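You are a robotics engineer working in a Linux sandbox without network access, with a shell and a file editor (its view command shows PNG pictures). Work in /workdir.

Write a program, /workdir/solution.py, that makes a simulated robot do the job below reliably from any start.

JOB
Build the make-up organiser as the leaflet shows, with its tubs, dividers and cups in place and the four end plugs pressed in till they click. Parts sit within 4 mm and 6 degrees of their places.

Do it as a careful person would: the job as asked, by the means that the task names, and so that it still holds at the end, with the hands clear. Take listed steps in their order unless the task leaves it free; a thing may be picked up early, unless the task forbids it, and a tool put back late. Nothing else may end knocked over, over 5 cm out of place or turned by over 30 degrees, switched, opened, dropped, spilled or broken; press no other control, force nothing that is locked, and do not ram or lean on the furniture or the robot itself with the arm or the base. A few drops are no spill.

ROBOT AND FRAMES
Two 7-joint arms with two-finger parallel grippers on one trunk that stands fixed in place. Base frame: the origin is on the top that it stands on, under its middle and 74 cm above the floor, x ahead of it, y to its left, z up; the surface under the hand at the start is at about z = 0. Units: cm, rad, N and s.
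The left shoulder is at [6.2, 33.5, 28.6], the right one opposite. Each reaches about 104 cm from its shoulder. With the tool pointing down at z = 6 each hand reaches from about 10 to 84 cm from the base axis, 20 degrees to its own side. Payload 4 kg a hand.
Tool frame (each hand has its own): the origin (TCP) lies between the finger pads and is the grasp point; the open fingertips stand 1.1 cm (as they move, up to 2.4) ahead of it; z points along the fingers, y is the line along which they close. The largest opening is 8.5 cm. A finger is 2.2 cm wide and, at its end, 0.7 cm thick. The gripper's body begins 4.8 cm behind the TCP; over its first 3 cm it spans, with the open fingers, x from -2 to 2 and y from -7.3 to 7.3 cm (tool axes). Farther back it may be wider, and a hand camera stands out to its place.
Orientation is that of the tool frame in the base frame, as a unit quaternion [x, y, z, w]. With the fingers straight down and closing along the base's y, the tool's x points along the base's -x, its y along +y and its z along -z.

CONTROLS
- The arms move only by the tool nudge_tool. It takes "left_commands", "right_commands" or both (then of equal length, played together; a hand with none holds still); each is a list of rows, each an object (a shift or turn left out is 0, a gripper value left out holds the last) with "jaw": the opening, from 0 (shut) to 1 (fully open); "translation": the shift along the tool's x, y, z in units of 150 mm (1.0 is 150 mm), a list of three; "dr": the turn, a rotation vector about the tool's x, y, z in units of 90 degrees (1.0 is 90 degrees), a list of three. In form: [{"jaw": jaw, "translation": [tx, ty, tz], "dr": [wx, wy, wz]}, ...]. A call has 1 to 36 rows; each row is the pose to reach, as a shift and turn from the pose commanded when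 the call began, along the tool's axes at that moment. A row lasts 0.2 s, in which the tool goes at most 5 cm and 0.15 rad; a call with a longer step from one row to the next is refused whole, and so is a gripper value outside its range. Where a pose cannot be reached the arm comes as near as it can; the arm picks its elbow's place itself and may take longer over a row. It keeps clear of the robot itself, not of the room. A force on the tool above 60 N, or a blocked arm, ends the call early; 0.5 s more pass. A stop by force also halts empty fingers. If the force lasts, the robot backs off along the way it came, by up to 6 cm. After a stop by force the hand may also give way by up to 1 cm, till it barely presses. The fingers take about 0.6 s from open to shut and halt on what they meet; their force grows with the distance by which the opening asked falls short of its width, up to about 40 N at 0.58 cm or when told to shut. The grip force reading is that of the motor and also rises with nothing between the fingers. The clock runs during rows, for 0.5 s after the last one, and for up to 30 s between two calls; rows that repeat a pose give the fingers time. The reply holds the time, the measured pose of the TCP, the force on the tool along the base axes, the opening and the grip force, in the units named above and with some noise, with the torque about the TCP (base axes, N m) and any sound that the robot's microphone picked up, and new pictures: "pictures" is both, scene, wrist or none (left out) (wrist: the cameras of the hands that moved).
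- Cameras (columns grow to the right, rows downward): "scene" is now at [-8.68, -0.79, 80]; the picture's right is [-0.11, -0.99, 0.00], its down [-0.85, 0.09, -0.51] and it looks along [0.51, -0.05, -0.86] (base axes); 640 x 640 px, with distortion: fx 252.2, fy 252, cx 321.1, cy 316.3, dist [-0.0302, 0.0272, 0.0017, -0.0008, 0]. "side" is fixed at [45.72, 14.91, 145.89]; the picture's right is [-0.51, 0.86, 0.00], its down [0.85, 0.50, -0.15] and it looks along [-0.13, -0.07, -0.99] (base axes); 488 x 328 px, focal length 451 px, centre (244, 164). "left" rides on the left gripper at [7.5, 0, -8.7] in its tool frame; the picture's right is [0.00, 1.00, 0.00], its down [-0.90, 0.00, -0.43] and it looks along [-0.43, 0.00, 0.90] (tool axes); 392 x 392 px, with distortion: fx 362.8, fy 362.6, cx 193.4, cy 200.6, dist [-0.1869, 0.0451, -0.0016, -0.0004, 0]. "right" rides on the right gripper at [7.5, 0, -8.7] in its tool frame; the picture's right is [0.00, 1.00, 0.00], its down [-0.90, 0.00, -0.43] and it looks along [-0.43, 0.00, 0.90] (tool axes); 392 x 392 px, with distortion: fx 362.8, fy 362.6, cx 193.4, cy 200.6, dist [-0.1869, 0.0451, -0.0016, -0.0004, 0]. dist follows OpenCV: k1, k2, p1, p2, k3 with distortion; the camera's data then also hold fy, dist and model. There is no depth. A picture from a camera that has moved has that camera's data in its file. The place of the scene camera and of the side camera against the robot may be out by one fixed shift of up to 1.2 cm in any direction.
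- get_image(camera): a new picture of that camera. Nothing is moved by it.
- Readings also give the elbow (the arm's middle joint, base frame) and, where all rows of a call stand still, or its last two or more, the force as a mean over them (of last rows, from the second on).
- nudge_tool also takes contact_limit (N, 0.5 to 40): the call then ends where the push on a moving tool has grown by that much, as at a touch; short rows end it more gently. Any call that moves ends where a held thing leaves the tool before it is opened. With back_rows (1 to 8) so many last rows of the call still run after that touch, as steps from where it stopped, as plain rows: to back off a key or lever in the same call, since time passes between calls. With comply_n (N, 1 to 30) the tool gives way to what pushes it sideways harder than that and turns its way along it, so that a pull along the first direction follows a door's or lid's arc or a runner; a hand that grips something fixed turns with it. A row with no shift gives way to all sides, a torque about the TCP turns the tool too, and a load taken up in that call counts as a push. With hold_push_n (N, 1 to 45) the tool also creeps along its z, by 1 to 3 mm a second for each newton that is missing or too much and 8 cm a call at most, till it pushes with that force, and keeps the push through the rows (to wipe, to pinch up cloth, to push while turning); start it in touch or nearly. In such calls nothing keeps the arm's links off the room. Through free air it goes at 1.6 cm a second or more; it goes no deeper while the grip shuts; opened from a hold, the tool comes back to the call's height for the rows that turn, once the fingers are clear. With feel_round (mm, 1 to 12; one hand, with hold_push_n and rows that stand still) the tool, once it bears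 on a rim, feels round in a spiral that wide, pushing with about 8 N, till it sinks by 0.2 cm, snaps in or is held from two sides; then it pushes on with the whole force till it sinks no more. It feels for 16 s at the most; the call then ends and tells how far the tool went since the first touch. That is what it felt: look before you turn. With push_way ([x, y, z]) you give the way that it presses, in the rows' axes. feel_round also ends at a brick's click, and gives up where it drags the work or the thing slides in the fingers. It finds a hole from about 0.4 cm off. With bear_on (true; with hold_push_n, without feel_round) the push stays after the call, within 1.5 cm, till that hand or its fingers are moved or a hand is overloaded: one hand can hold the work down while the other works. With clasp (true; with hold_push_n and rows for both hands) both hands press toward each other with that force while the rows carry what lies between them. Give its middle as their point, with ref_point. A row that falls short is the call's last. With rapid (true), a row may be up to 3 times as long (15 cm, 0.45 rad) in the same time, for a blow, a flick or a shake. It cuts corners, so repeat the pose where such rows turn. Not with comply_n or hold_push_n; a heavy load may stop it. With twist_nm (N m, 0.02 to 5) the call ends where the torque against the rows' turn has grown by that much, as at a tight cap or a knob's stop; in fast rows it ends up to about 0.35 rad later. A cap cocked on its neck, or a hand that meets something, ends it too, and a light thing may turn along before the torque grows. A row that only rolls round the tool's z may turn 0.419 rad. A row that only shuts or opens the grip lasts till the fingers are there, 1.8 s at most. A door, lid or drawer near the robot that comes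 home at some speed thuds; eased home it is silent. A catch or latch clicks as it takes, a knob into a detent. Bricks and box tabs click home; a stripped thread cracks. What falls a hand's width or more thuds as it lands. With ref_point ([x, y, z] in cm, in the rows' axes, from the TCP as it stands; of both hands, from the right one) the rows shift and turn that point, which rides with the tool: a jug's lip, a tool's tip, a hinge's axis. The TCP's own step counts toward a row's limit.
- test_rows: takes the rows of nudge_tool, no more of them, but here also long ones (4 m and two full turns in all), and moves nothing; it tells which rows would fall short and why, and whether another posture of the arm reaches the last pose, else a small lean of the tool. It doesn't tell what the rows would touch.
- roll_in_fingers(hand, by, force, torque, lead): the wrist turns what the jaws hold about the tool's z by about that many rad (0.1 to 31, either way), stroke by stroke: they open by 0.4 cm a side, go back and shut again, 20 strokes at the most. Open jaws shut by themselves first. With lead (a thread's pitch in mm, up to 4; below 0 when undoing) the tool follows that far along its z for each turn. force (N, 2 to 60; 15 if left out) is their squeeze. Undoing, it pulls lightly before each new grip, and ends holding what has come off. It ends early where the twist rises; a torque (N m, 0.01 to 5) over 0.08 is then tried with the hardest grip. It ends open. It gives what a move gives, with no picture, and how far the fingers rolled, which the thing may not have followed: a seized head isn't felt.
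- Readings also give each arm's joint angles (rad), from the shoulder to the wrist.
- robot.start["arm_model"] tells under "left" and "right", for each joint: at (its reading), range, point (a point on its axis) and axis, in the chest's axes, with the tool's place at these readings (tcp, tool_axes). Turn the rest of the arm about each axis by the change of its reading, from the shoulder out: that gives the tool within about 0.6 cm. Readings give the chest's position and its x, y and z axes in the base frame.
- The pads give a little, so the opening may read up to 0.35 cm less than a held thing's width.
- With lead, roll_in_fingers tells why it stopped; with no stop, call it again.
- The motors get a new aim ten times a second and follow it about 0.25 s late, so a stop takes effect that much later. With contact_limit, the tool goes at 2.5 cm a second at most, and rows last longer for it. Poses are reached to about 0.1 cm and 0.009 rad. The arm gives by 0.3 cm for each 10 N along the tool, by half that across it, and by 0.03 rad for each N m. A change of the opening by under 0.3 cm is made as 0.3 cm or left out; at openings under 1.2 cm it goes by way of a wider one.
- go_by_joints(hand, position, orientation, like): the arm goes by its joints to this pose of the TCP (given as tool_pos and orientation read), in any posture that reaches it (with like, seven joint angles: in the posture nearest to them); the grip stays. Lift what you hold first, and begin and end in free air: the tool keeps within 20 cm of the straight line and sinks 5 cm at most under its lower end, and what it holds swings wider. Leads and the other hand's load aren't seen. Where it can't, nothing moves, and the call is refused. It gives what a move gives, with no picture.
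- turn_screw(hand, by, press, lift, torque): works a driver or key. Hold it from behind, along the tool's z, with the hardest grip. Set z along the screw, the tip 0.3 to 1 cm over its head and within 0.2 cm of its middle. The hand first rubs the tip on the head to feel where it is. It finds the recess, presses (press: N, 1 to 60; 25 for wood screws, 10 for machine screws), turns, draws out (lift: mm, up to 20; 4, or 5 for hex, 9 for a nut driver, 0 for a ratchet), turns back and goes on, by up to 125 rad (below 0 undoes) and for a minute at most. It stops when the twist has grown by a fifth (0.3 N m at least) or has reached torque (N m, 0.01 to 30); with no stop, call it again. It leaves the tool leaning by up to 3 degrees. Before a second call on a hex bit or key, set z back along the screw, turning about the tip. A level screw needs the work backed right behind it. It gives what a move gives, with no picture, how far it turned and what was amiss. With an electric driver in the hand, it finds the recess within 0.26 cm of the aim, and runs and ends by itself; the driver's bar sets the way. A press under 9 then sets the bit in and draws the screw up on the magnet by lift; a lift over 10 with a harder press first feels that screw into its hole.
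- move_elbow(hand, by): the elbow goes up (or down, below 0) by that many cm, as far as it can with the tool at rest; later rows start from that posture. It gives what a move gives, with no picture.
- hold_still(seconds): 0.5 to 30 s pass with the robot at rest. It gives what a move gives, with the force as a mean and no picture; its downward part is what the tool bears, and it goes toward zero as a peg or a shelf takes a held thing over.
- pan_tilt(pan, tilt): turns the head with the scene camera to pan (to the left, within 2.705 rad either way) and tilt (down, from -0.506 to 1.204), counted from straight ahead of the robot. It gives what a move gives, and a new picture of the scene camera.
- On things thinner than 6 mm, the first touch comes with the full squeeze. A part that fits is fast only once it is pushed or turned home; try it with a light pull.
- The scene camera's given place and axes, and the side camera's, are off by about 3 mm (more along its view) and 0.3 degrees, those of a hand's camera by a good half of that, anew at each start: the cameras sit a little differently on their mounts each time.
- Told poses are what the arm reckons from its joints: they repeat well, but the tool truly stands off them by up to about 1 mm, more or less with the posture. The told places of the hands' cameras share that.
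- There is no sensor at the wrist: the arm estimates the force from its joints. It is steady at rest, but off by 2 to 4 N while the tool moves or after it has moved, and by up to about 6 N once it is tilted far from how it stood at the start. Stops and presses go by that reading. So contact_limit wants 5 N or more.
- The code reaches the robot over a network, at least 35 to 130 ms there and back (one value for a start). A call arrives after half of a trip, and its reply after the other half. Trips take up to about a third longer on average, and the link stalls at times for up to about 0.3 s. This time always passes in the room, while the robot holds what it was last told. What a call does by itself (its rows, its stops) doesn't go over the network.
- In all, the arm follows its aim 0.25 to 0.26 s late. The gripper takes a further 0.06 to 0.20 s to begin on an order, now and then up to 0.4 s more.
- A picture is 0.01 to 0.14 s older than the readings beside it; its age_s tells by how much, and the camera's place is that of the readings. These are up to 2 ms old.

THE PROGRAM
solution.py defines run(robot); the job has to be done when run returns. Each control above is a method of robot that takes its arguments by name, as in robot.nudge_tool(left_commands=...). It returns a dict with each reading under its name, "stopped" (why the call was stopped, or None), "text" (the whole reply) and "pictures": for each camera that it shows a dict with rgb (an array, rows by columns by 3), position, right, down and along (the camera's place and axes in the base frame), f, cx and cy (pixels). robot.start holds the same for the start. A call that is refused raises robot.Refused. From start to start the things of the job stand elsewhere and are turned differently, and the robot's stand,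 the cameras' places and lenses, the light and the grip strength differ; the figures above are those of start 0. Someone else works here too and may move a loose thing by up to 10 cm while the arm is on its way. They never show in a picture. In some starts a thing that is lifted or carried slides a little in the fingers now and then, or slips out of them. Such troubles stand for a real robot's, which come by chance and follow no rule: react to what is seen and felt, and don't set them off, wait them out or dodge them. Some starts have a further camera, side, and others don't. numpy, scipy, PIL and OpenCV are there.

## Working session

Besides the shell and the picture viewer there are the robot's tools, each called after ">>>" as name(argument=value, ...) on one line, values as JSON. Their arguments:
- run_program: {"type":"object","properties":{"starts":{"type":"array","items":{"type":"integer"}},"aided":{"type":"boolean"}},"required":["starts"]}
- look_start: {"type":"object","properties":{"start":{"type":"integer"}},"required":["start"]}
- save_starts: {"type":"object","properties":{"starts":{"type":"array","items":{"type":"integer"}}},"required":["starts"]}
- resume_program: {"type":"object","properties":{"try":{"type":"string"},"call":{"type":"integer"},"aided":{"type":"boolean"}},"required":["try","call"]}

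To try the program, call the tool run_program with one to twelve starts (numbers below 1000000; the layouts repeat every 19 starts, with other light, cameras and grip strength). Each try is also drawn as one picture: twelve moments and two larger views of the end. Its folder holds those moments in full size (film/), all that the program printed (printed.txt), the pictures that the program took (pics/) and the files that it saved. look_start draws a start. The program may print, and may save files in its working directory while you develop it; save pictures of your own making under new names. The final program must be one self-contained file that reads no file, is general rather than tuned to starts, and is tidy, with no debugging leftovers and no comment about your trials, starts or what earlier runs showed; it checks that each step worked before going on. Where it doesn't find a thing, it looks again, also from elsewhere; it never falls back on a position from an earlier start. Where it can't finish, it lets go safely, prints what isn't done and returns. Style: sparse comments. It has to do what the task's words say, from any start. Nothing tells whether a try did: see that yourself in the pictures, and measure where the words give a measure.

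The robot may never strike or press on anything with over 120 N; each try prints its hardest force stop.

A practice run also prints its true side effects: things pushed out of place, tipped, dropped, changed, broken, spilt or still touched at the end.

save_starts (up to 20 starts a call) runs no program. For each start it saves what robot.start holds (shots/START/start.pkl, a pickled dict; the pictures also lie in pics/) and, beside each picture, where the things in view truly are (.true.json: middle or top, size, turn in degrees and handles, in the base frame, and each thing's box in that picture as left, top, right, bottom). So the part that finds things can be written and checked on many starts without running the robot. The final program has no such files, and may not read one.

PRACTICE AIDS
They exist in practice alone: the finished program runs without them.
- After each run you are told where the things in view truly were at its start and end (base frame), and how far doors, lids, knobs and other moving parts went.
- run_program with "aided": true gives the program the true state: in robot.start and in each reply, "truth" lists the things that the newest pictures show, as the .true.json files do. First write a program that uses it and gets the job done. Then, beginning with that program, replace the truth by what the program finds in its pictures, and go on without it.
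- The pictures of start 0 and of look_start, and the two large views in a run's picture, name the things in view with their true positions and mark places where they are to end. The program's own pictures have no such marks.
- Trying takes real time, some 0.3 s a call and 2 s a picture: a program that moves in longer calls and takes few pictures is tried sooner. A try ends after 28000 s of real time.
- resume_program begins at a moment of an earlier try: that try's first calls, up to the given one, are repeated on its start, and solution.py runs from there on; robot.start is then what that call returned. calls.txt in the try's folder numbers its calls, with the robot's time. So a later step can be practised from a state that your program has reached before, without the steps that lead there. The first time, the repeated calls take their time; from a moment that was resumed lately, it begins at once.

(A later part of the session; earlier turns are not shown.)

```bash
cd /workdir && cat src/c_motion.py src/d_scene.py
```

```text
# ---------------------------------------------------------------- moving the arms

SHOULDER = np.array([6, 33, 28.58])
UPPER_ARM, FOREARM, HAND_LENGTH = 42.08, 31.43, 30.95
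OPEN = 8.5
TALL = 150
MARGINS = (0.25, 0.7, 1.4, 2.6)
SAG = 1.4  # room for a held part to slide down in the fingers


class Trouble(Exception):
    """A step went wrong in a way that calls for a fresh look and another try."""


def pointing(at, heading, tilt=0.0):
    """A tool pose with the fingers down; a positive tilt leans the wrist to the camera's side."""
    return pose(at, (0, 0, heading)) @ lean(-tilt) @ DOWN


def joint_angles(tools, side):
    """The joints for an array of tool poses, with the elbow straight above the line from shoulder to wrist."""
    mirror = np.diag([1, side, 1, 1])
    tools = mirror @ np.asarray(tools) @ mirror
    wrist = tools[:, :3, 3] - HAND_LENGTH * tools[:, :3, 2] - SHOULDER
    span = np.linalg.norm(wrist, axis=1)
    azimuth = np.arctan2(wrist[:, 1], wrist[:, 0])
    elbow = np.arccos(np.clip((span ** 2 - UPPER_ARM ** 2 - FOREARM ** 2) / (2 * UPPER_ARM * FOREARM), -1, 1))
    upper = np.arccos(wrist[:, 2] / span) - np.arctan2(FOREARM * np.sin(elbow), UPPER_ARM + FOREARM * np.cos(elbow))
    forearm = Rotation.from_euler("ZY", np.c_[azimuth, upper + elbow]).as_matrix()
    W = forearm.transpose(0, 2, 1) @ tools[:, :3, :3] * (-1, -1, 1)
    return np.c_[-azimuth, upper, 0 * span, elbow, np.arctan2(W[:, 1, 2], W[:, 0, 2]),
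                 np.arccos(np.clip(W[:, 2, 2], -1, 1)), np.arctan2(W[:, 2, 1], -W[:, 2, 0])]


def joint_room(tools, side):
    """How far (rad) the tightest joint is from its working range; below 0 the pose is out of reach."""
    q = joint_angles(tools, side)
    return np.min([1.5 - abs(q[:, 0]), q[:, 3] - 0.3, 2.49 - q[:, 3], 1.9 - abs(q[:, 4]), q[:, 5] - 0.3,
                   2.0 - q[:, 5], 2.85 - abs(q[:, 6])], 0)


def box_points(low, high, pitch):
    """Points on a box's faces."""
    axes = [np.linspace(a, b, int(np.ceil((b - a) / pitch)) + 1) for a, b in zip(low, high)]
    points = np.stack(np.meshgrid(*axes), -1).reshape(-1, 3)
    return points[((points == low) | (points == high)).any(1)]


def hand_points(gap):
    """Points on the outside of fingers, palm, camera and wrist, in the tool's frame."""
    boxes = [(box, 0.75 if box[5] > 0.8 else 1.3) for box in np.array(make_hand(gap).boxes)]
    boxes += [(np.array(box), 2) for box in ((4, -3, -12.5, 10.8, 3, -7.5), (-6, -3.5, -12, -2, 3.5, -7),
                                             (-4, -4, -17, 4, 4, -8.5), (0, -5.7, -17, 8.8, 5.7, -13.5))]
    boxes.append((np.array((-4.5, -4.5, -35, 4.5, 4.5, -17)), 3))
    return np.vstack([box_points(box[:3], box[3:], pitch) for box, pitch in boxes])


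class Terrain:
    """The height of whatever stands in the way, widened by each of the margins."""

    def __init__(self, plan, height):
        self.plan = plan
        self.levels = [cv2.dilate(height.astype(np.float32), disc(margin)) + 0.5 * margin for margin in MARGINS]

    def lift(self, tools, points):
        """For each margin and tool pose, how far it has to rise for the points to be clear."""
        tools = np.asarray(tools, np.float32)
        points = points.astype(np.float32) @ tools[:, :3, :3].transpose(0, 2, 1) + tools[:, None, :3, 3]
        cells = self.plan.cells(points)
        return np.array([(sample(level, cells) - points[..., 2]).max(1) for level in self.levels])


def between(A, B, step=4.0, turn=0.12, extra_turns=0):
    """Poses from A to B that start and end gently, turning about the vertical the short way or a longer one."""
    heading = (heading_of(B) - heading_of(A) + np.pi) % (2 * np.pi) - np.pi + 2 * np.pi * extra_turns
    rest = turn_of(inverse(A) @ spin(-heading) @ B)
    n = int(np.ceil(1.3 * max(distance(A, B) / step, (abs(heading) + np.linalg.norm(rest)) / turn, 0.1)))
    speed = np.minimum(1, (0.5 + np.minimum(np.arange(n), np.arange(n)[::-1])) / (0.2 * n))
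    path = []
    for share in np.cumsum(speed) / speed.sum():
        T = spin(share * heading) @ A @ pose(turn=share * rest)
        T[:3, 3] = A[:3, 3] + share * (B[:3, 3] - A[:3, 3])
        path.append(T)
    return path


def arch(across, terrain, points, floor, low):
    """The poses raised over the floor and over what lies under them, closely if low."""
    z = np.array([T[2, 3] for T in across])
    lifts = terrain.lift(across, points)[:3 if low else 4] + (0.3 + SAG * low)
    lift = np.where(lifts < TALL / 2, lifts, -np.inf).max(0)
    lift[lifts[0] >= TALL / 2] = TALL
    need = z + np.maximum(lift, [floor - apply(T, points)[:, 2].min() for T in across])
    need = np.maximum(need, min(z[0], z[-1]) if low else z)
    need[[0, -1]] = np.maximum(need, z)[[0, -1]]
    rows = np.arange(len(z))
    if not low:
        need = np.minimum(np.maximum.accumulate(need), np.maximum.accumulate(need[::-1])[::-1])
    need = (need - (3 if low else 2) * np.maximum(abs(rows - rows[:, None]) - 1, 0)).max(1)
    return [raised(T, by) for T, by in zip(across, need - z)]


def route(A, B, side, terrain, points, carrying):
    """A way up from A, across and down to B that keeps the points clear; None if there is none.

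    What is carried goes low and slowly, so that it would not fall far."""
    def leg(start, end):
        ways = [between(start, end, step, extra_turns=extra) for extra in (0, 1, -1)]
        return max(ways, key=lambda way: min(room, joint_room(way, side).min()))

    floor, step = (3.3, 2) if carrying else (10.5, 4)
    room = min(0, *joint_room([A, B], side)) - 0.02
    hub = pointing((40, 20 * side, max(A[2, 3], B[2, 3])), np.pi)
    for stops, higher in product(([A, B], [A, hub, B]), (0, 6, 14)):
        across = [A] + [T for start, end in zip(stops, stops[1:]) for T in leg(start, end)]
        across = arch(across, terrain, points, floor + higher, carrying)
        if max(T[2, 3] for T in across) < 50 and joint_room(across, side).min() > room:
            return between(A, across[0], 3) + across[1:] + between(across[-1], B, 0.75 * step)
    return None


class Arm:
    def __init__(self, robot, name, side):
        self.robot, self.name, self.side = robot, name, side
        self.camera = Camera()
        self.load, self.grip, self.origin, self.clicked = None, None, None, False
        self.home = pointing((45, 43 * side, 32), np.pi)
        self.read(robot.start)
        self.aim = self.at

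    def read(self, reply):
        self.reply = reply
        self.at = pose(reply[self.name + "_tool_pos"], Rotation.from_quat(reply[self.name + "_orientation"]).as_rotvec())
        self.gap = reply[self.name + "_finger_gap"]
        self.swivel = reply[self.name + "_joint angles"][2]
        self.clicked |= any(sound in str(reply.get("heard")) for sound in ("snap", "click"))

    def points(self, gap=None):
        """Points on the hand and on what it holds, in the tool's frame."""
        points = hand_points(self.gap if gap is None else gap)
        if self.load:
            return np.vstack([points, apply(self.grip, np.vstack([self.load.shape.points, self.load.shape.corners]))])
        return points

    def call(self, path, gap=None, **options):
        """Plays one call's worth of poses; tells whether the tool got to the last."""
        steps = [inverse(self.aim) @ T for T in path]
        rows = [{"translation": (step[:3, 3] / 15).round(6).tolist(),
                 "dr": (turn_of(step) / (np.pi / 2)).round(6).tolist()} for step in steps]
        if gap is not None:
            rows[0]["jaw"] = float(np.clip(gap / OPEN, 0, 1))
        self.read(self.robot.nudge_tool(**{self.name + "_commands": rows}, **options))
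        stopped, error = self.reply["stopped"], inverse(path[-1]) @ self.at
        arrived = not stopped and np.linalg.norm(error[:3, 3]) < 0.8 and np.linalg.norm(turn_of(error)) < 0.06
        # rows count from the commanded pose, which the reading shows only with some scatter
        trust = 0.3 + 0.6 * ramp(distance(self.aim, path[-1]), 3, 20)
        self.aim = path[-1] @ pose(trust * error[:3, 3], 0.3 * turn_of(error)) if arrived else self.at
        if self.load and "left the" in (stopped or ""):
            self.load = None
            raise Trouble("the part slipped out of the fingers")
        return arrived

    def keep_elbow_in(self):
        """As the hand turns, the elbow tends to swing outward, where a wall may stand."""
        if self.swivel < -0.25 and abs(self.reply[self.name + "_elbow"][1]) > 40:
            self.read(self.robot.move_elbow(hand=self.name, by=20))

    def follow(self, path, gap=None, look=False, **options):
        """Plays a path of any length; with look, takes a picture at its end."""
        path = list(path) + [path[-1]] * 2 * look
        while path:
            n = 1
            while n < min(len(path), 36) and angle_between(self.aim, path[n]) < 1.3:
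                n += 1
            part, path = path[:n], path[n:]
            if len(path) > 4 or distance(self.aim, part[-1]) > 10:
                self.keep_elbow_in()
            if not self.call(part, gap, **options, **({"pictures": "wrist"} if look and not path else {})):
                return False
        return True

    def go(self, path, gap=None, look=False):
        """Follows a path that ought to be free."""
        if not self.follow(path, gap, look):
            raise Trouble(f"the {self.name} arm was held up: {self.reply['stopped'] or 'out of reach'}")
        return View(self.reply, self.name, self.camera) if look else None

    def move(self, target, gap=None, look=False, step=3.0):
        return self.go(between(self.aim, target, step), gap, look)

    def feel(self, target, step, limit):
        """Goes straight toward the target till a touch; tells whether it got there untouched."""
        return self.follow(between(self.aim, target, step, 0.05), contact_limit=limit)

    def push(self, force, rows=5, **options):
        """Bears straight down with that force."""
        self.call([self.aim] * rows, hold_push_n=force, push_way=(-self.aim[2, :3]).tolist(), **options)
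        self.aim = self.at

    def rise(self, by):
        """Goes straight up. A push leaves the commanded pose below the measured one, so it may take more than one go."""
        target = raised(self.at, by)
        for _ in range(3):
            self.follow(between(self.aim, target, 1.2))
            self.aim = self.at
            if self.at[2, 3] > target[2, 3] - 0.5:
                return

    def jaws(self, gap):
        self.call([self.aim] * 3, gap)

    def unwind(self, target):
        """Takes the plain posture at the target, by the joints."""
        like = joint_angles([target], self.side)[0].tolist()
        self.read(self.robot.go_by_joints(hand=self.name, position=target[:3, 3].tolist(), like=like,
                                          orientation=Rotation.from_matrix(target[:3, :3]).as_quat().tolist()))
        self.aim = self.at


# ---------------------------------------------------------------- what stands where

STOCK = {"ringed shelf": 1, "base": 1, "grooved shelf": 1, "tub": 2, "cup": 2, "divider": 2, "post": 8, "plug": 4}
FLOORS = {"base": 0.8, "grooved shelf": 1.8, "ringed shelf": 1.8}
LEAFLET_HALF_WIDTH, LEAFLET_HEIGHT, LEAFLET_SLOPE = 22, 28, 2.4
ON_POSTS, ON_RIM = 7.8, 1.6


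class Part:
    def __init__(self, kind, T, score=1.0):
        self.kind, self.shape, self.pose, self.score = kind, SHAPES[kind], T, score
        self.clicked = False

    @property
    def middle(self):
        return apply(self.pose, self.shape.middle)

    @property
    def corners(self):
        return apply(self.pose, self.shape.corners)

    def encloses(self, point):
        return (abs(apply(inverse(self.pose), point) - self.shape.middle) < np.ptp(self.shape.corners, axis=0) / 2 + 0.5).all()


class Scene:
    def __init__(self):
        self.plan = Plan((-4, -84), (84, 84))
        self.loose, self.built, self.racks = [], [], []
        self.leaflet = pose((45, 0, 0))
        self.left, self.right, self.far = 62, -58, 64
        self.ground, self.trays, self.bare = (np.zeros(self.plan.x.shape, np.float32) for _ in range(3))

    @property
    def parts(self):
        return self.built + self.loose

    @property
    def top(self):
        """The base or the last shelf that was put on."""
        return [part for part in self.built if part.kind in FLOORS][-1]

    def cover(self, but=None):
        return [(part.shape, part.pose) for part in self.parts if part is not but]

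    def missing(self, kind):
        return STOCK[kind] - sum(part.kind == kind for part in self.parts)

    def behind_leaflet(self):
        """Per cell, how far it lies behind the leaflet's foot; below 0 where the leaflet isn't."""
        local = apply(inverse(self.leaflet), np.dstack([self.plan.x, self.plan.y, 0 * self.plan.x]))
        return np.where(abs(local[..., 1]) < LEAFLET_HALF_WIDTH, local[..., 0], -1)

    def learn_room(self, views):
        wood = self.plan.paint(views, "wood", TRAY_FLOOR)
        self.leaflet = find_leaflet(wood, self.plan)
        for side in SIGNS:
            corners = [(a * TRAY_HALF[0], b * TRAY_HALF[1], 0) for a, b in product(SIGNS, SIGNS)]
            self.trays += self.plan.stamp(apply(find_tray(wood, self.plan, side), corners))
        self.ground = np.where(cv2.erode(self.trays, disc(0.6)), TRAY_FLOOR, TRAY_RIM * self.trays)

    def find_bare(self, views):
        """Maps where the table and the trays are seen to be empty."""
        wood = cv2.blur(self.plan.paint(views, "wood", 0, self.cover()), (5, 5)) > 0.6
        plain = cv2.blur(self.plan.paint(views, "plain", TRAY_FLOOR, self.cover()), (3, 3)) > 0.86
        self.bare = np.where(self.trays, plain, wood) & (self.behind_leaflet() < 0)

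    def grounded(self, kind, T):
        """The pose lowered or raised on to the tray or the table under it."""
        on_tray = sample(self.trays, self.plan.cells(apply(T, SHAPES[kind].middle)))
        return raised(T, TRAY_FLOOR * (0.5 if "shelf" in kind else on_tray) - foot(kind, T))

    def examine(self, kind, guess, views, shift=0.9, askew=False, but=None):
        return Part(kind, *settle(kind, guess, facing(views, SHAPES[kind], guess), self.cover(but), shift, askew))

    def askew(self, kind, guess, views, shift, handicap):
        part = self.examine(kind, guess, views, shift, True)
        part.score -= handicap
        return part

    def leaning(self, part, views, handicap):
        """The part as it is seen to lean on something, if that fits better in spite of the handicap."""
        return max(part, self.askew(part.kind, part.pose, views, 0.6, handicap), key=lambda part: part.score)

    def tumbles(self, kind, views, near):
        """Fits of a part that may have come to rest in any way, near to a sighting or else anywhere."""
        reach = 2 + np.linalg.norm(np.ptp(SHAPES[kind].corners, axis=0)) / 2
        box = (near.middle - reach, near.middle + reach) if near else np.array([(5, self.right, 0), (self.far, self.left, 26)])
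        for T in tumbled(kind, views, *box, self.cover(), 3):
            for guess in [T] + [T @ flip(kind)] * (kind not in ("post", "divider")):
                yield self.askew(kind, guess, views, 0.9, 0.08)

    def candidates(self, kind, rest, views, platform, near, count):
        """Fits of a part that rests in that way on the platform, or else on the table or a tray."""
        allowed, floors = self.behind_leaflet() < 0, [TRAY_FLOOR / 2]
        if platform:
            allowed = cv2.dilate(self.plan.stamp(platform.corners), disc(2))
            floors = platform.pose[2, 3] + FLOORS[platform.kind] + np.array([ON_POSTS] if kind in FLOORS else [0, ON_RIM])
        plan = Plan(near.middle[:2] - 16, near.middle[:2] + 16) if near else self.plan
        allowed = sample(allowed, self.plan.cells(np.dstack([plan.x, plan.y])))
        for floor in floors:
            for guesses in sightings(kind, rest, views, plan, floor, allowed, self.cover(), count):
                fits = [self.examine(kind, T if platform else self.grounded(kind, T), views) for T in guesses]
                part = max(fits, key=lambda part: part.score)
                if platform and part.score > FOUND:
                    yield self.leaning(part, views, 0.03)
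                elif not any(base.encloses(part.middle * (1, 1, 0)) for base in self.built[:1]):
                    yield part

    def is_new(self, part):
        return self.missing(part.kind) and not any(other.encloses(part.middle) for other in self.parts
                                                   if other.shape.paint == part.shape.paint)

    def discover(self, views, platform=None, close_to=None):
        """Adds the missing parts that the views clearly show; returns the doubtful sightings.

        Only views taken close to a sighting settle a doubt, or tell how a plug or a fallen part rests."""
        doubtful = []
        for tipped, paint in product((True,) if close_to else (False, True), ("black", "pink", "gold")):
            kinds = [kind for kind in STOCK if SHAPES[kind].paint == paint and self.missing(kind)]
            count = 2 + sum(map(self.missing, kinds)) * (not close_to)
            found = [part for kind in kinds for rest in RESTS[kind][:None if tipped else 1] if tipped or kind != "plug"
                     for part in self.candidates(kind, rest, views, platform, close_to or platform, count)]
            if close_to:
                found += [self.examine(close_to.kind, close_to.pose, views)] * (close_to.kind in kinds)
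                found = [part for part in found if np.linalg.norm(part.middle - close_to.middle) < 5]
            found = [self.leaning(part, views, 0.08) if tipped and FOUND < part.score < CLEAR and self.is_new(part)
                     and (close_to or part.kind != "plug") else part for part in found]
            if tipped and (close_to or not platform) and all(part.score < CLEAR for part in filter(self.is_new, found)):
                found += [part for kind in kinds if kind != "plug" and kind == (close_to.kind if close_to else kind)
                          for part in self.tumbles(kind, views, close_to)]
            for part in sorted(found, key=lambda part: -part.score):
                enough = LIKELY if close_to else np.inf if tipped else CLEAR
                if part.score > enough and self.is_new(part):
                    part.pose = settled(part.kind, right_way_round(part.kind, part.pose, views, self.cover()))
                    (self.built if part.kind == "base" else self.loose).append(part)
                elif tipped and part.score > FOUND:
                    doubtful.append(part)
        return sorted(filter(self.is_new, doubtful), key=lambda part: -part.score)

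    def recheck(self, views):
        """Forgets the loose parts that are no longer seen where they were."""
        for part in list(self.loose):
            seen = self.examine(part.kind, part.pose, views, 0.4, but=part)
            if seen.score < min(0.45, 0.7 * part.score):
                self.forget(part)
            elif distance(seen.pose, part.pose) > 0.3:
                part.pose = seen.pose

    def measure_stack(self, views, support, shift, guess=None, cover=()):
        """Fits the part that is built on, with its posts, and takes the fit over if it is good; returns its score."""
        guess = support.pose if guess is None else guess
        shape, cover = Shape(), list(cover)
        for part in self.built:
            place = inverse(support.pose) @ part.pose
            if part is support or (part.kind == "post" and place[2, 3] > 0):
                shape.include(part.shape, place[:3, 3])
            else:
                cover.append((part.shape, guess @ place))
        guess = raised(guess, -self.built[0].pose[2, 3])
        T, score = fit(shape, guess, views, (shift, shift, 0.02, 0.001, 0.001, shift / 15), (0, 1, 5), cover=cover)
        if score > SURE:
            change = pose(T[:3, 3], (0, 0, heading_of(T))) @ inverse(support.pose)
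            for part in self.built:
                part.pose = change @ part.pose
        return score

    def find_stack(self, views):
        """Brings the organiser's pose up to date, wherever it is seen."""
        top = self.top
        found = sightings(top.kind, RESTS[top.kind][0], views, self.plan, top.pose[2, 3], self.behind_leaflet() < 0, (), 3)
        for guess, in chain([[top.pose]], found):
            guess = guess @ spin(np.pi * (guess[:3, 0] @ top.pose[:3, 0] < 0))
            if self.measure_stack(facing(views, top.shape, guess), top, 0.9, guess) > SURE:
                return

    def forget(self, part):
        """Notes that a loose part has gone from its place; its stand stays behind."""
        self.loose.remove(part)
        for shape, T in holder(part.kind, part.pose):
            corners = apply(T, shape.corners)
            self.ground = np.maximum(self.ground, self.plan.stamp(corners) * corners[:, 2].max())
            self.racks += [T] * (part.kind == "divider")

    def free_spots(self, radius):
        """A few roomy places to each side, on the table or a tray, with nothing within the radius."""
        plan = self.plan
        level = cv2.morphologyEx(self.ground, cv2.MORPH_GRADIENT, disc(CELL)) == 0
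        busy = np.max([plan.stamp(part.corners) for part in self.parts], 0)
        room = CELL * cv2.distanceTransform((self.bare & level & (busy == 0)).astype(np.uint8), cv2.DIST_L2, 5)
        merit = np.minimum(CELL * cv2.distanceTransform(1 - busy, cv2.DIST_L2, 5), 12) + np.minimum(room, radius + 3)
        merit = (room > radius) * (merit + 30 - 0.3 * np.hypot(plan.x - 34, 0.6 * plan.y)) * (plan.x > 15) * (abs(plan.y) < 55)
        for side in SIGNS * 3:
            cell = np.unravel_index((merit * (side * plan.y > 0)).argmax(), merit.shape)
            if merit[cell] > 0:
                yield pose((plan.x[cell], plan.y[cell], self.ground[cell]))
            merit[np.hypot(plan.x - plan.x[cell], plan.y - plan.y[cell]) < 10] = 0

    def terrain(self, other_arm, but=None):
        """What an arm has to keep clear of while the other one is at home."""
        plan = self.plan
        height = np.maximum(self.ground, np.minimum(LEAFLET_SLOPE * self.behind_leaflet(), LEAFLET_HEIGHT))
        solids = self.cover(but) + [stand for part in self.loose for stand in holder(part.kind, part.pose)]
        for shape, T in solids:
            for hull in shape.hulls:
                hull = apply(T, hull)
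                height = np.maximum(height, plan.stamp(hull) * np.float32(hull[:, 2].max()))
        for side in SIGNS:
            height[np.hypot(plan.x - SHOULDER[0], plan.y - side * SHOULDER[1]) < 5.5] = 36
        other = np.vstack([apply(other_arm.home, other_arm.points()), SHOULDER * (1, other_arm.side, 1)])
        height[plan.stamp(other) > 0] = TALL
        height[(plan.x < 2) | (plan.x > self.far) | (plan.y < self.right) | (plan.y > self.left)] = TALL
        return Terrain(plan, height)

    def set_bounds(self):
        """Walls may stand close by, so the arms keep near the area in which things were seen."""
        corners = np.vstack([part.corners for part in self.parts])
        self.left, self.right = max(68, corners[:, 1].max() + 10), min(-55, corners[:, 1].min() - 10)
        self.far = max(self.leaflet[0, 3] + 17, corners[:, 0].max() + 5)
```

```bash
cd /workdir && sed -n 1,380p src/e_task.py
```

```text
# ---------------------------------------------------------------- the leaflet, and how parts are held

def pair(x, z):
    return [(x, 0, z), (-x, 0, z)]


def corners_at(z):
    return [(x, y, z) for x, y in SOCKETS]


# kind, what it goes on, its places there, how deep it enters
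STEPS = [("tub", "base", pair(4.09, 0.8), 0.5),
         ("post", "base", corners_at(0.8), 1.8),
         ("grooved shelf", "base", [(0, 0, 7.9)], 1.4),
         ("divider", "grooved shelf", pair(3.4, 1.8), 1.6),
         ("post", "grooved shelf", corners_at(1.8), 1.6),
         ("ringed shelf", "grooved shelf", [(0, 0, 8.9)], 1.4),
         ("plug", "ringed shelf", corners_at(2.2), 1.2),
         ("cup", "ringed shelf", pair(4.2, 1.8), 0.8)]

ALL_ROUND, ALONG_X, ALONG_Y = range(0, 360, 15), (0, 180), (90, 270)
RIM = (0.3, 1.45, [((0, s * 6.35, 3.4), ALONG_X) for s in SIGNS] + [((s * 10.85, 0, 3.4), ALONG_Y) for s in SIGNS])
# width between the fingers, how far they reach below the top, and the points on the top with the tool's headings
HOLDS = {"post": (1.6, 2.8, [((0, 0, 8.5), ALL_ROUND)]),
         "plug": (2.5, 1.15, [((0, 0, 2.5), ALL_ROUND)]),
         "cup": (5.0, 2.6, [((0, 0, 6), ALL_ROUND)]),
         "tub": (0.25, 2.2, [((0, s * 4.37, 4), ALONG_X) for s in SIGNS] + [((s * 3.47, 0, 4), ALONG_Y) for s in SIGNS]),
         "divider": (0.36, 2.0, [((0, y, 4.2), ALONG_Y) for y in (0, 2, -2, 3.5, -3.5)]),
         "grooved shelf": RIM, "ringed shelf": RIM}
X_AXIS, Y_AXIS, Z_AXIS = np.eye(3)
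ANY_AXIS = [apply(pose(turn=about * angle * DEG), Y_AXIS) for about in (X_AXIS, Z_AXIS) for angle in range(15, 180, 15)]
# rough holds for a part that is hemmed in or tipped over:
# width, how far inside the pads' corner the site lies, greatest skew, sites with the lines along which the fingers close
PINCHES = {"post": (1.6, 0.5, 45, [((0, 0, z), Y_AXIS) for z in (1, 2.6, 4.25, 5.9, 7.5)]),
           "plug": (2.9, 0.55, 0, [((0, 0, z), Y_AXIS) for z in (0.6, 1.5, 1.9)] + [((0, 0, 1.5), axis) for axis in ANY_AXIS]),
           "cup": (5.0, 1.0, 15, [((0, 0, z), Y_AXIS) for z in (1.5, 3, 4.5)]),
           "divider": (4.2, 0.13, 30, [((0, y, 2.1), Z_AXIS) for y in (0, 2.5, -2.5, 5, -5)]),
           "tub": (0.25, 1.0, 30, [site for s, a in product(SIGNS, (0, 1, -1))
                                   for site in (((1.2 * a, s * 4.37, 3), Y_AXIS), ((s * 3.47, 2 * a, 3), X_AXIS))]),
           "tipped tub": (3.95, 1.0, 15, [((x, y, 2), Z_AXIS) for x, y in product((0, 3, -3), (0, 2, -2, 3.9, -3.9))
                                          if abs(x) == 3 or abs(y) > 3])}
TILTS, STEEP_TILTS = (np.array(tilts) * DEG for tilts in ((0, 15, -15, 25, -25, 35, -35), (45, -45, 60, -60, 75, -75, 90, -90)))
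FINGER_HALF, PLAY, DIVIDER_HEIGHT = 1.1, 1.3, 4.2
BACK_OFF = pose((0, 0, -13))


def grasps(kind):
    """Groups of tool poses in the part's frame, each with a handicap; the steep ones are for parts that lie."""
    width, depth, sites = HOLDS[kind]

    def group(tilt, depth):
        sin, cos = abs(np.sin(tilt)), np.cos(tilt)
        if abs(tilt) < 40 * DEG:
            across, down = (depth / 2 - 0.9 * sin) * sin / cos, depth - 0.9 * sin
        else:
            across, down = min(width / 2 - 0.2, 1.3) - FINGER_HALF * cos, depth - FINGER_HALF * sin
        tool = pointing((np.sign(tilt) * across, 0, -down), 0, tilt) @ pose((0, 0, -fingertip(width)))
        return np.array([pose(top) @ spin(heading * DEG) @ tool for top, headings in sites for heading in headings])

    lever = np.array([np.hypot(*top[:2]) for top, headings in sites for _ in headings])
    off_centre = 0.15 * lever + 6 * (lever > 8)
    for tilt in np.r_[TILTS, STEEP_TILTS] if kind in ROUND else TILTS:
        by_corner = 40 * DEG < abs(tilt) < 50 * DEG
        yield off_centre + 0.5 * (tilt < 0) + by_corner * (3 if kind == "plug" else 0.5), group(tilt, depth)
        if kind in ROUND:
            yield 1 + by_corner, flip(kind) @ group(tilt, 2.3 if kind == "plug" else depth)


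def pinch_kind(part):
    return "tipped tub" if part.kind == "tub" and part.pose[2, 2] < 0.8 else part.kind


def pinches(part, skew):
    """Tool poses that pinch a part from above as it lies, the fingers closing askew by that angle."""
    width, inside, _, sites = PINCHES[pinch_kind(part)]
    tips = []
    for (site, axis), sign in product(sites, SIGNS):
        at, (x, y, slope) = apply(part.pose, site), part.pose[:3, :3] @ axis * sign
        if abs(slope) < 0.5 and at[2] > part.middle[2] - 1:
            frame = pose(at, (0, 0, np.arctan2(-x, y) + skew)) @ pose(turn=X_AXIS * np.arcsin(slope) * (part.kind not in ROUND))
            tips += [frame @ pointing((0, 0, 0), 0, tilt) for tilt in np.r_[TILTS, STEEP_TILTS[:4]]]
    ends = [pose((s * (FINGER_HALF - inside), 0, inside - fingertip(width))) for s in (0, 1, -1)]
    return np.array([tip @ end for tip, end in product(tips, ends)])


def nearest_rest(part):
    """The turn with which a part lies flat much as it lies now."""
    if part.kind in ROUND:
        return tuple(turn_of(part.pose))
    up = part.pose[2, :3]
    return tuple(Rotation.align_vectors([Z_AXIS], [up * (abs(up) == abs(up).max())])[0].as_rotvec())


def edgewise(end):
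    """The tool pose that takes a lying divider edge to edge, near one end."""
    tips = pointing((0, 4.3 * end, -0.16), -end * np.pi / 2)
    return pose(SHAPES["divider"].middle) @ lean(-np.pi / 2) @ tips @ pose((0, 0, -fingertip(DIVIDER_HEIGHT)))


def facewise(end):
    """The tool pose that takes it over by its faces."""
    return pointing((0, -1.2 * end, 2.2), end * np.pi / 2) @ pose((0, 0, -fingertip(HOLDS["divider"][0])))


def corner_first(seat):
    """Poses by which a tub dips one corner into its frame, is drawn into that corner and is set down."""
    out = np.array([-np.sign(seat.place[0, 3]), 1, 0])
    corner = out * (3.6, 4.5, 0)
    tipped = pose(turn=(-5 * DEG * out[1], 6 * DEG * out[0], 0))
    stages = ((-0.3, 1.0, tipped), (-0.3, 0.17, tipped), (0.24, 0.17, tipped), (0.2, 0.12, pose()), (0.2, -0.4, pose()))
    return [seat.pose @ pose(corner + along * out + (0, 0, up)) @ turn @ pose(-corner) for along, up, turn in stages]


def turns(kind):
    """The turns after which a part looks the same."""
    spins = [spin(angle * DEG) for angle in (ALL_ROUND if kind in ROUND else ALONG_X)]
    return np.array(spins + [T @ flip(kind) for T in spins if kind == "post"])


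def way_in(part, rough=False):
    """The shifts by which the fingers come to a hold: from above, or along the wall of a part that is tipped.

    At the thin edges of a lying divider they feel on for the floor."""
    if rough:
        return [pose((0, 0, -0.45 * (part.kind == "divider")))]
    tipped = part.kind not in ROUND and part.pose[2, 2] < 0.97
    return [pose(3.2 * part.pose[:3, 2])] * int(tipped) + [pose()]


def strain(tools, arm, terrain, points, roll=0.35):
    """Per tool pose, how awkward it is for the joints and how tight for the hand; inf where it won't do."""
    cost = np.where((abs(tools[:, 2, 1]) < roll) & (tools[:, 2, 2] < 0.05), 1.5 * np.arccos(-0.9999 * tools[:, 2, 2]) ** 2, np.inf)
    fine = np.isfinite(cost)
    if fine.any():
        room = np.minimum(joint_room(tools[fine], arm.side), joint_room(pose((0, 0, 8)) @ tools[fine], arm.side))
        cost[fine] += np.where(room > 0, 2 * ramp(room, 0.4, 0) ** 2, np.inf)
    fine = np.isfinite(cost)
    if fine.any():
        lift = terrain.lift(tools[fine], points)
        cost[fine] += np.where((lift[0] > 0) | (lift[-1] > TALL / 2), np.inf, np.array([3, 1, 0.3]) @ ramp(lift[1:], 0, 2))
    return cost


class Seat:
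    """A place for a part, on a support or (with none) anywhere on the table."""

    def __init__(self, kind, place, support=None, depth=0):
        self.kind, self.place, self.support, self.depth = kind, place, support, depth

    @property
    def pose(self):
        return self.support.pose @ self.place if self.support else self.place

    def holds(self, part):
        """Whether a measured part sits here; a plug may still have to be pressed in."""
        shift = apply(inverse(self.pose), part.middle) - part.shape.middle
        upright = abs(part.pose[2, 2]) if part.kind == "post" else part.pose[2, 2]
        proud = 0.85 if part.kind == "plug" else 0.2
        return part.score > LIKELY and np.hypot(*shift[:2]) < 0.35 and -0.3 < shift[2] < proud and upright > np.cos(5 * DEG)


# ---------------------------------------------------------------- the work

# where the cameras look from: x, y (on the arm's side), the tool's heading (toward that side) and tilt
SURVEY = [(x, y, -90, -25) for x, y in ((30, 41), (48, 42), (46, 23), (42, 5), (28, 5), (30, 23))]
WIDER_SURVEY = [(34, 48, 180, 0), (38, 28, 180, 0), (36, 8, 180, 0), (46, 4, 180, -10), (38, 14, -90, 0),
                (50, 30, -135, -25), (48, 44, 135, -10), (36, 42, 110, 0)]
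MOST_TROUBLES, MOST_IN_A_ROW = 20, 6


class Builder:
    def __init__(self, robot):
        self.robot = robot
        self.arms = [Arm(robot, "left", 1), Arm(robot, "right", -1)]
        self.scene = Scene()
        self.troubles = self.in_a_row = 0
        self.dice = np.random.default_rng(0)

    def other(self, arm):
        return self.arms[arm is self.arms[0]]

    def terrain(self, arm, but=None):
        return self.scene.terrain(self.other(arm), but)

    def reach(self, arm, target, gap=None, look=False):
        path = route(arm.aim, target, arm.side, self.terrain(arm), arm.points(max(arm.gap, gap or 0)), bool(arm.load))
        if path is None:
            raise Trouble(f"the {arm.name} arm finds no free way")
        return arm.go(path, gap, look)

    def park(self, arm):
        if distance(arm.aim, arm.home) > 1:
            self.reach(arm, arm.home)
        if abs(arm.swivel) > 0.3:
            arm.unwind(arm.home)

    def free_up(self, arm):
        """Gets the other arm out of the way, and this one's elbow back up if it has wandered."""
        self.park(self.other(arm))
        if abs(arm.swivel) > 0.7 and not arm.load:
            self.park(arm)

    def travel(self, arm, target, gap=None, look=False):
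        self.park(self.other(arm))
        return self.reach(arm, target, gap, look)

    def wake(self, arms):
        """Brings arms home from any posture."""
        for arm in arms:
            arm.move(raised(arm.aim, 37 - arm.aim[2, 3]))
        for arm in arms:
            arm.unwind(pointing((42, 33 * arm.side, 37), np.pi))
            arm.move(arm.home)

    # ------------------------------------------------------------ looking

    def glance(self, arm, target):
        """A list with the view from that pose, or none if it is out of reach."""
        self.free_up(arm)
        path = route(arm.aim, target, arm.side, self.terrain(arm), arm.points(OPEN), False)
        return [arm.go(path, OPEN, True)] if path and joint_room([target], arm.side)[0] > 0 else []

    def sweep(self, stations):
        return [view for arm in self.arms for x, y, heading, tilt in stations
                for view in self.glance(arm, pointing((x, y * arm.side, 35), arm.side * heading * DEG, tilt * DEG))]

    def viewpoint(self, arm, tool, part, terrain=None):
        """A pose turned much like the tool from which the camera sees the whole part."""
        size = np.ptp(part.shape.corners, axis=0).max()
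        tilt = np.clip(-np.arcsin(tool[2, 0]), -35 * DEG, 35 * DEG)
        tool = pointing((0, 0, 0), heading_of(tool), tilt)
        aside = np.clip(-tilt, (10 + 0.5 * size) * DEG, 26 * DEG)
        ray = tool[:3, :3] @ (-np.sin(aside), 0, np.cos(aside))
        start = pose(part.middle - apply(tool, MOUNT[:3, 3])) @ tool
        tools = np.array([pose(-reach * ray) @ start for reach in np.arange(14 + 0.7 * size, 45, 1.5)])
        clear = (terrain or self.terrain(arm)).lift(tools, arm.points(OPEN))[-1] < 0
        good = clear & (joint_room(tools, arm.side) > 0) & (tools[:, 2, 3] > 12.5)
        return tools[good.argmax()] if good.any() else None

    def look_at(self, arm, tool, part):
        self.free_up(arm)
        target = self.viewpoint(arm, tool, part)
        return self.travel(arm, raised(tool, 12) if target is None else target, OPEN, True)

    def look_round(self, part, count):
        """Near views of a part from different sides, those first that the organiser doesn't block."""
        arm = self.arms[int(part.middle[1] < 0)]
        terrain, views = self.terrain(arm), []
        tools = [self.viewpoint(arm, pointing((0, 0, 0), heading * DEG, tilt * DEG), part, terrain)
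                 for heading in range(0, 360, 30) for tilt in (0, 20)]
        tools = [T for T in tools if T is not None]

        def merit(T):
            eye = apply(T, MOUNT[:3, 3])
            blocked = any(other.shape.hides(apply(inverse(other.pose), [part.middle]), apply(inverse(other.pose), eye), 0)[0]
                          for other in self.scene.built if other is not part)
            return min([np.linalg.norm(eye - view.eye) for view in views] + [12]) - 0.2 * distance(T, part.pose) - 20 * blocked

        while tools and len(views) < count:
            views += self.glance(arm, tools.pop(np.argmax([merit(T) for T in tools])))
        return views

    def search(self, views):
        """Finds the missing parts, with more and more pictures while any is missing."""
        scene = self.scene

        def scan(views, platform=None):
            doubtful = scene.discover(views, platform) if views else []
            visited, most = [], 2 + sum(map(scene.missing, STOCK))
            for part in doubtful:
                if scene.is_new(part) and len(visited) < most and all(np.linalg.norm(part.middle - at) > 2 for at in visited):
                    visited.append(part.middle)
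                    close = self.look_round(part, 3)
                    if close:
                        scene.discover(close, platform, part)
            return not any(map(scene.missing, STOCK))

        if scan(views):
            return
        if scene.built:
            near = self.look_round(scene.top, 4)
            self.adopt_seated(near)
            shelves = [part for part in scene.loose if part.kind in FLOORS]
            if scan(near, scene.top) or scan(near) or any(scan(views, shelf) for shelf in shelves):
                return
        scan(self.sweep(WIDER_SURVEY))

    def adopt_seated(self, views):
        """Counts as built a missing part that is seen in its seat."""
        for seat in self.open_seats():
            part = self.measure_seated(seat, views)
            if self.scene.missing(seat.kind) and part.score > SURE and seat.holds(part):
                self.scene.built.append(Part(seat.kind, seat.pose))

    def survey(self):
        scene, views = self.scene, self.sweep(SURVEY)
        if not scene.built:
            for arm in self.arms:
                arm.camera.calibrate([view for view in views if view.camera is arm.camera])
            scene.learn_room(views)
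        else:
            self.adopt_seated(views)
            scene.find_stack(views)
        scene.recheck(views)
        self.search(views)
        if not scene.built:
            raise Trouble("the base is not to be seen")
        scene.find_bare(views)
        scene.set_bounds()

    def locate(self, part, views, shift):
        seen = self.scene.examine(part.kind, part.pose, views, shift, but=part)
        self.note("locate", (seen.pose - part.pose)[:3, 3], seen.pose[:3, 3], round(seen.score, 2))
        cover = self.scene.cover(part)
        if part.kind in FLOORS:  # seen from close by, black shines grey
            latest = fit(part.shape, seen.pose, views[-1:], (0.1, 0.1, 0.1, 0.01, 0.01, 0.01), cover=cover)[1]
        else:
            latest = painted(part.shape, seen.pose, views[-1:], cover)
        if min(seen.score, latest) < 0.37:
            self.scene.forget(part)
            raise Trouble(f"the {part.kind} isn't where it was")
        part.pose = seen.pose

    def check_grip(self, arm, view):
        """Measures how the part sits in the fingers, in which it may have slid down; tells whether it is held as planned."""
        frame = view.tool @ pose((0, 0, fingertip(arm.gap) - 0.8))
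        fits = []
        for slid in (0, 0.35, 0.7, 1.05, 1.4):
            spread = (0.15, 0.15, 0.15 if slid else 0.06, 0.015, 0.015, 0.015)
            T, score = fit(arm.load.shape, raised(view.tool @ arm.grip, -slid), [view], spread, (0, 1), frame)
            fits.append((score - 0.04 * (slid > 0) - 0.02 * slid, T))
        score, T = max(fits, key=lambda found: found[0])
        self.note("grip", np.array([found[0] for found in fits]), (T - view.tool @ arm.grip)[:3, 3])
        if score > 0.36:
            arm.grip = inverse(view.tool) @ T
        return score > (0.36 if arm.load.kind == "plug" else 0.22)

    def check_stack(self, view, support, shift):
        if self.scene.measure_stack([view], support, shift) < 0.35:
            raise Trouble("the organiser isn't where it was")

    def measure_seated(self, seat, views):
        shape, views = SHAPES[seat.kind], facing(views, SHAPES[seat.kind], seat.pose)
        cover = [(part.shape, part.pose) for part in self.scene.built if not seat.holds(part)]
        T, score = fit(shape, seat.pose, views, (0.2, 0.2, 0.9, 0.02, 0.02, 0.02), (0, 1, 2), cover=cover)
        score *= min(1, painted(shape, T, views, cover) / 0.5)
        return Part(seat.kind, right_way_round(seat.kind, T, views, cover), score)

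    # ------------------------------------------------------------ planning

    def best_put(self, arm, grasp, seat, terrain, points):
        """The cost of seating a part that is so held, and the part's turn there."""
        costs = strain(seat.pose @ turns(seat.kind) @ grasp, arm, terrain, points, 0.35 if seat.kind in ROUND else 0.5)
        return costs.min(), turns(seat.kind)[costs.argmin()]

    def easiest_seat(self, arm, seats, useful=bool):
        """The seat, by preference a useful and an upright one, and the turn with which the held part is best put down."""
        terrain, points = self.terrain(arm), hand_points(arm.gap + PLAY)
        puts = [(*self.best_put(arm, inverse(arm.grip), seat, terrain, points), seat) for seat in seats]
        puts.sort(key=lambda put: put[0] + 3 * (put[2].pose[2, 2] < 0.9))
        _, turn, seat = next((put for put in puts if put[0] < np.inf and useful(put[2])), puts[0])
        return seat, turn

    def best_picks(self, arm, parts, points):
        """For each way of holding such a part, the cost of the easiest pick, the part and the grasp."""
        picks = {}
        for part in parts:
            terrain = self.terrain(arm, part)
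            crossing = 4 * ramp(-arm.side * part.middle[1], 0, 25)
            # posts that stand in the way of a divider go first
            later = 0.15 * min([distance(part.pose, other.pose) for other in self.scene.loose if other.kind == "divider"] + [12])
            for n, (handicap, group) in enumerate(grasps(part.kind)):
                roll = 0.35 if part.kind in ROUND else 0.85
                costs = np.max([strain(shift @ part.pose @ group, arm, terrain, points, roll) for shift in way_in(part)], 0)
                costs += handicap + crossing + later
                for i, cost in enumerate(costs + self.in_a_row * self.dice.random(len(costs))):
                    way = n, 0 if part.kind in ROUND else i
                    if cost < picks.get(way, [np.inf])[0]:
```

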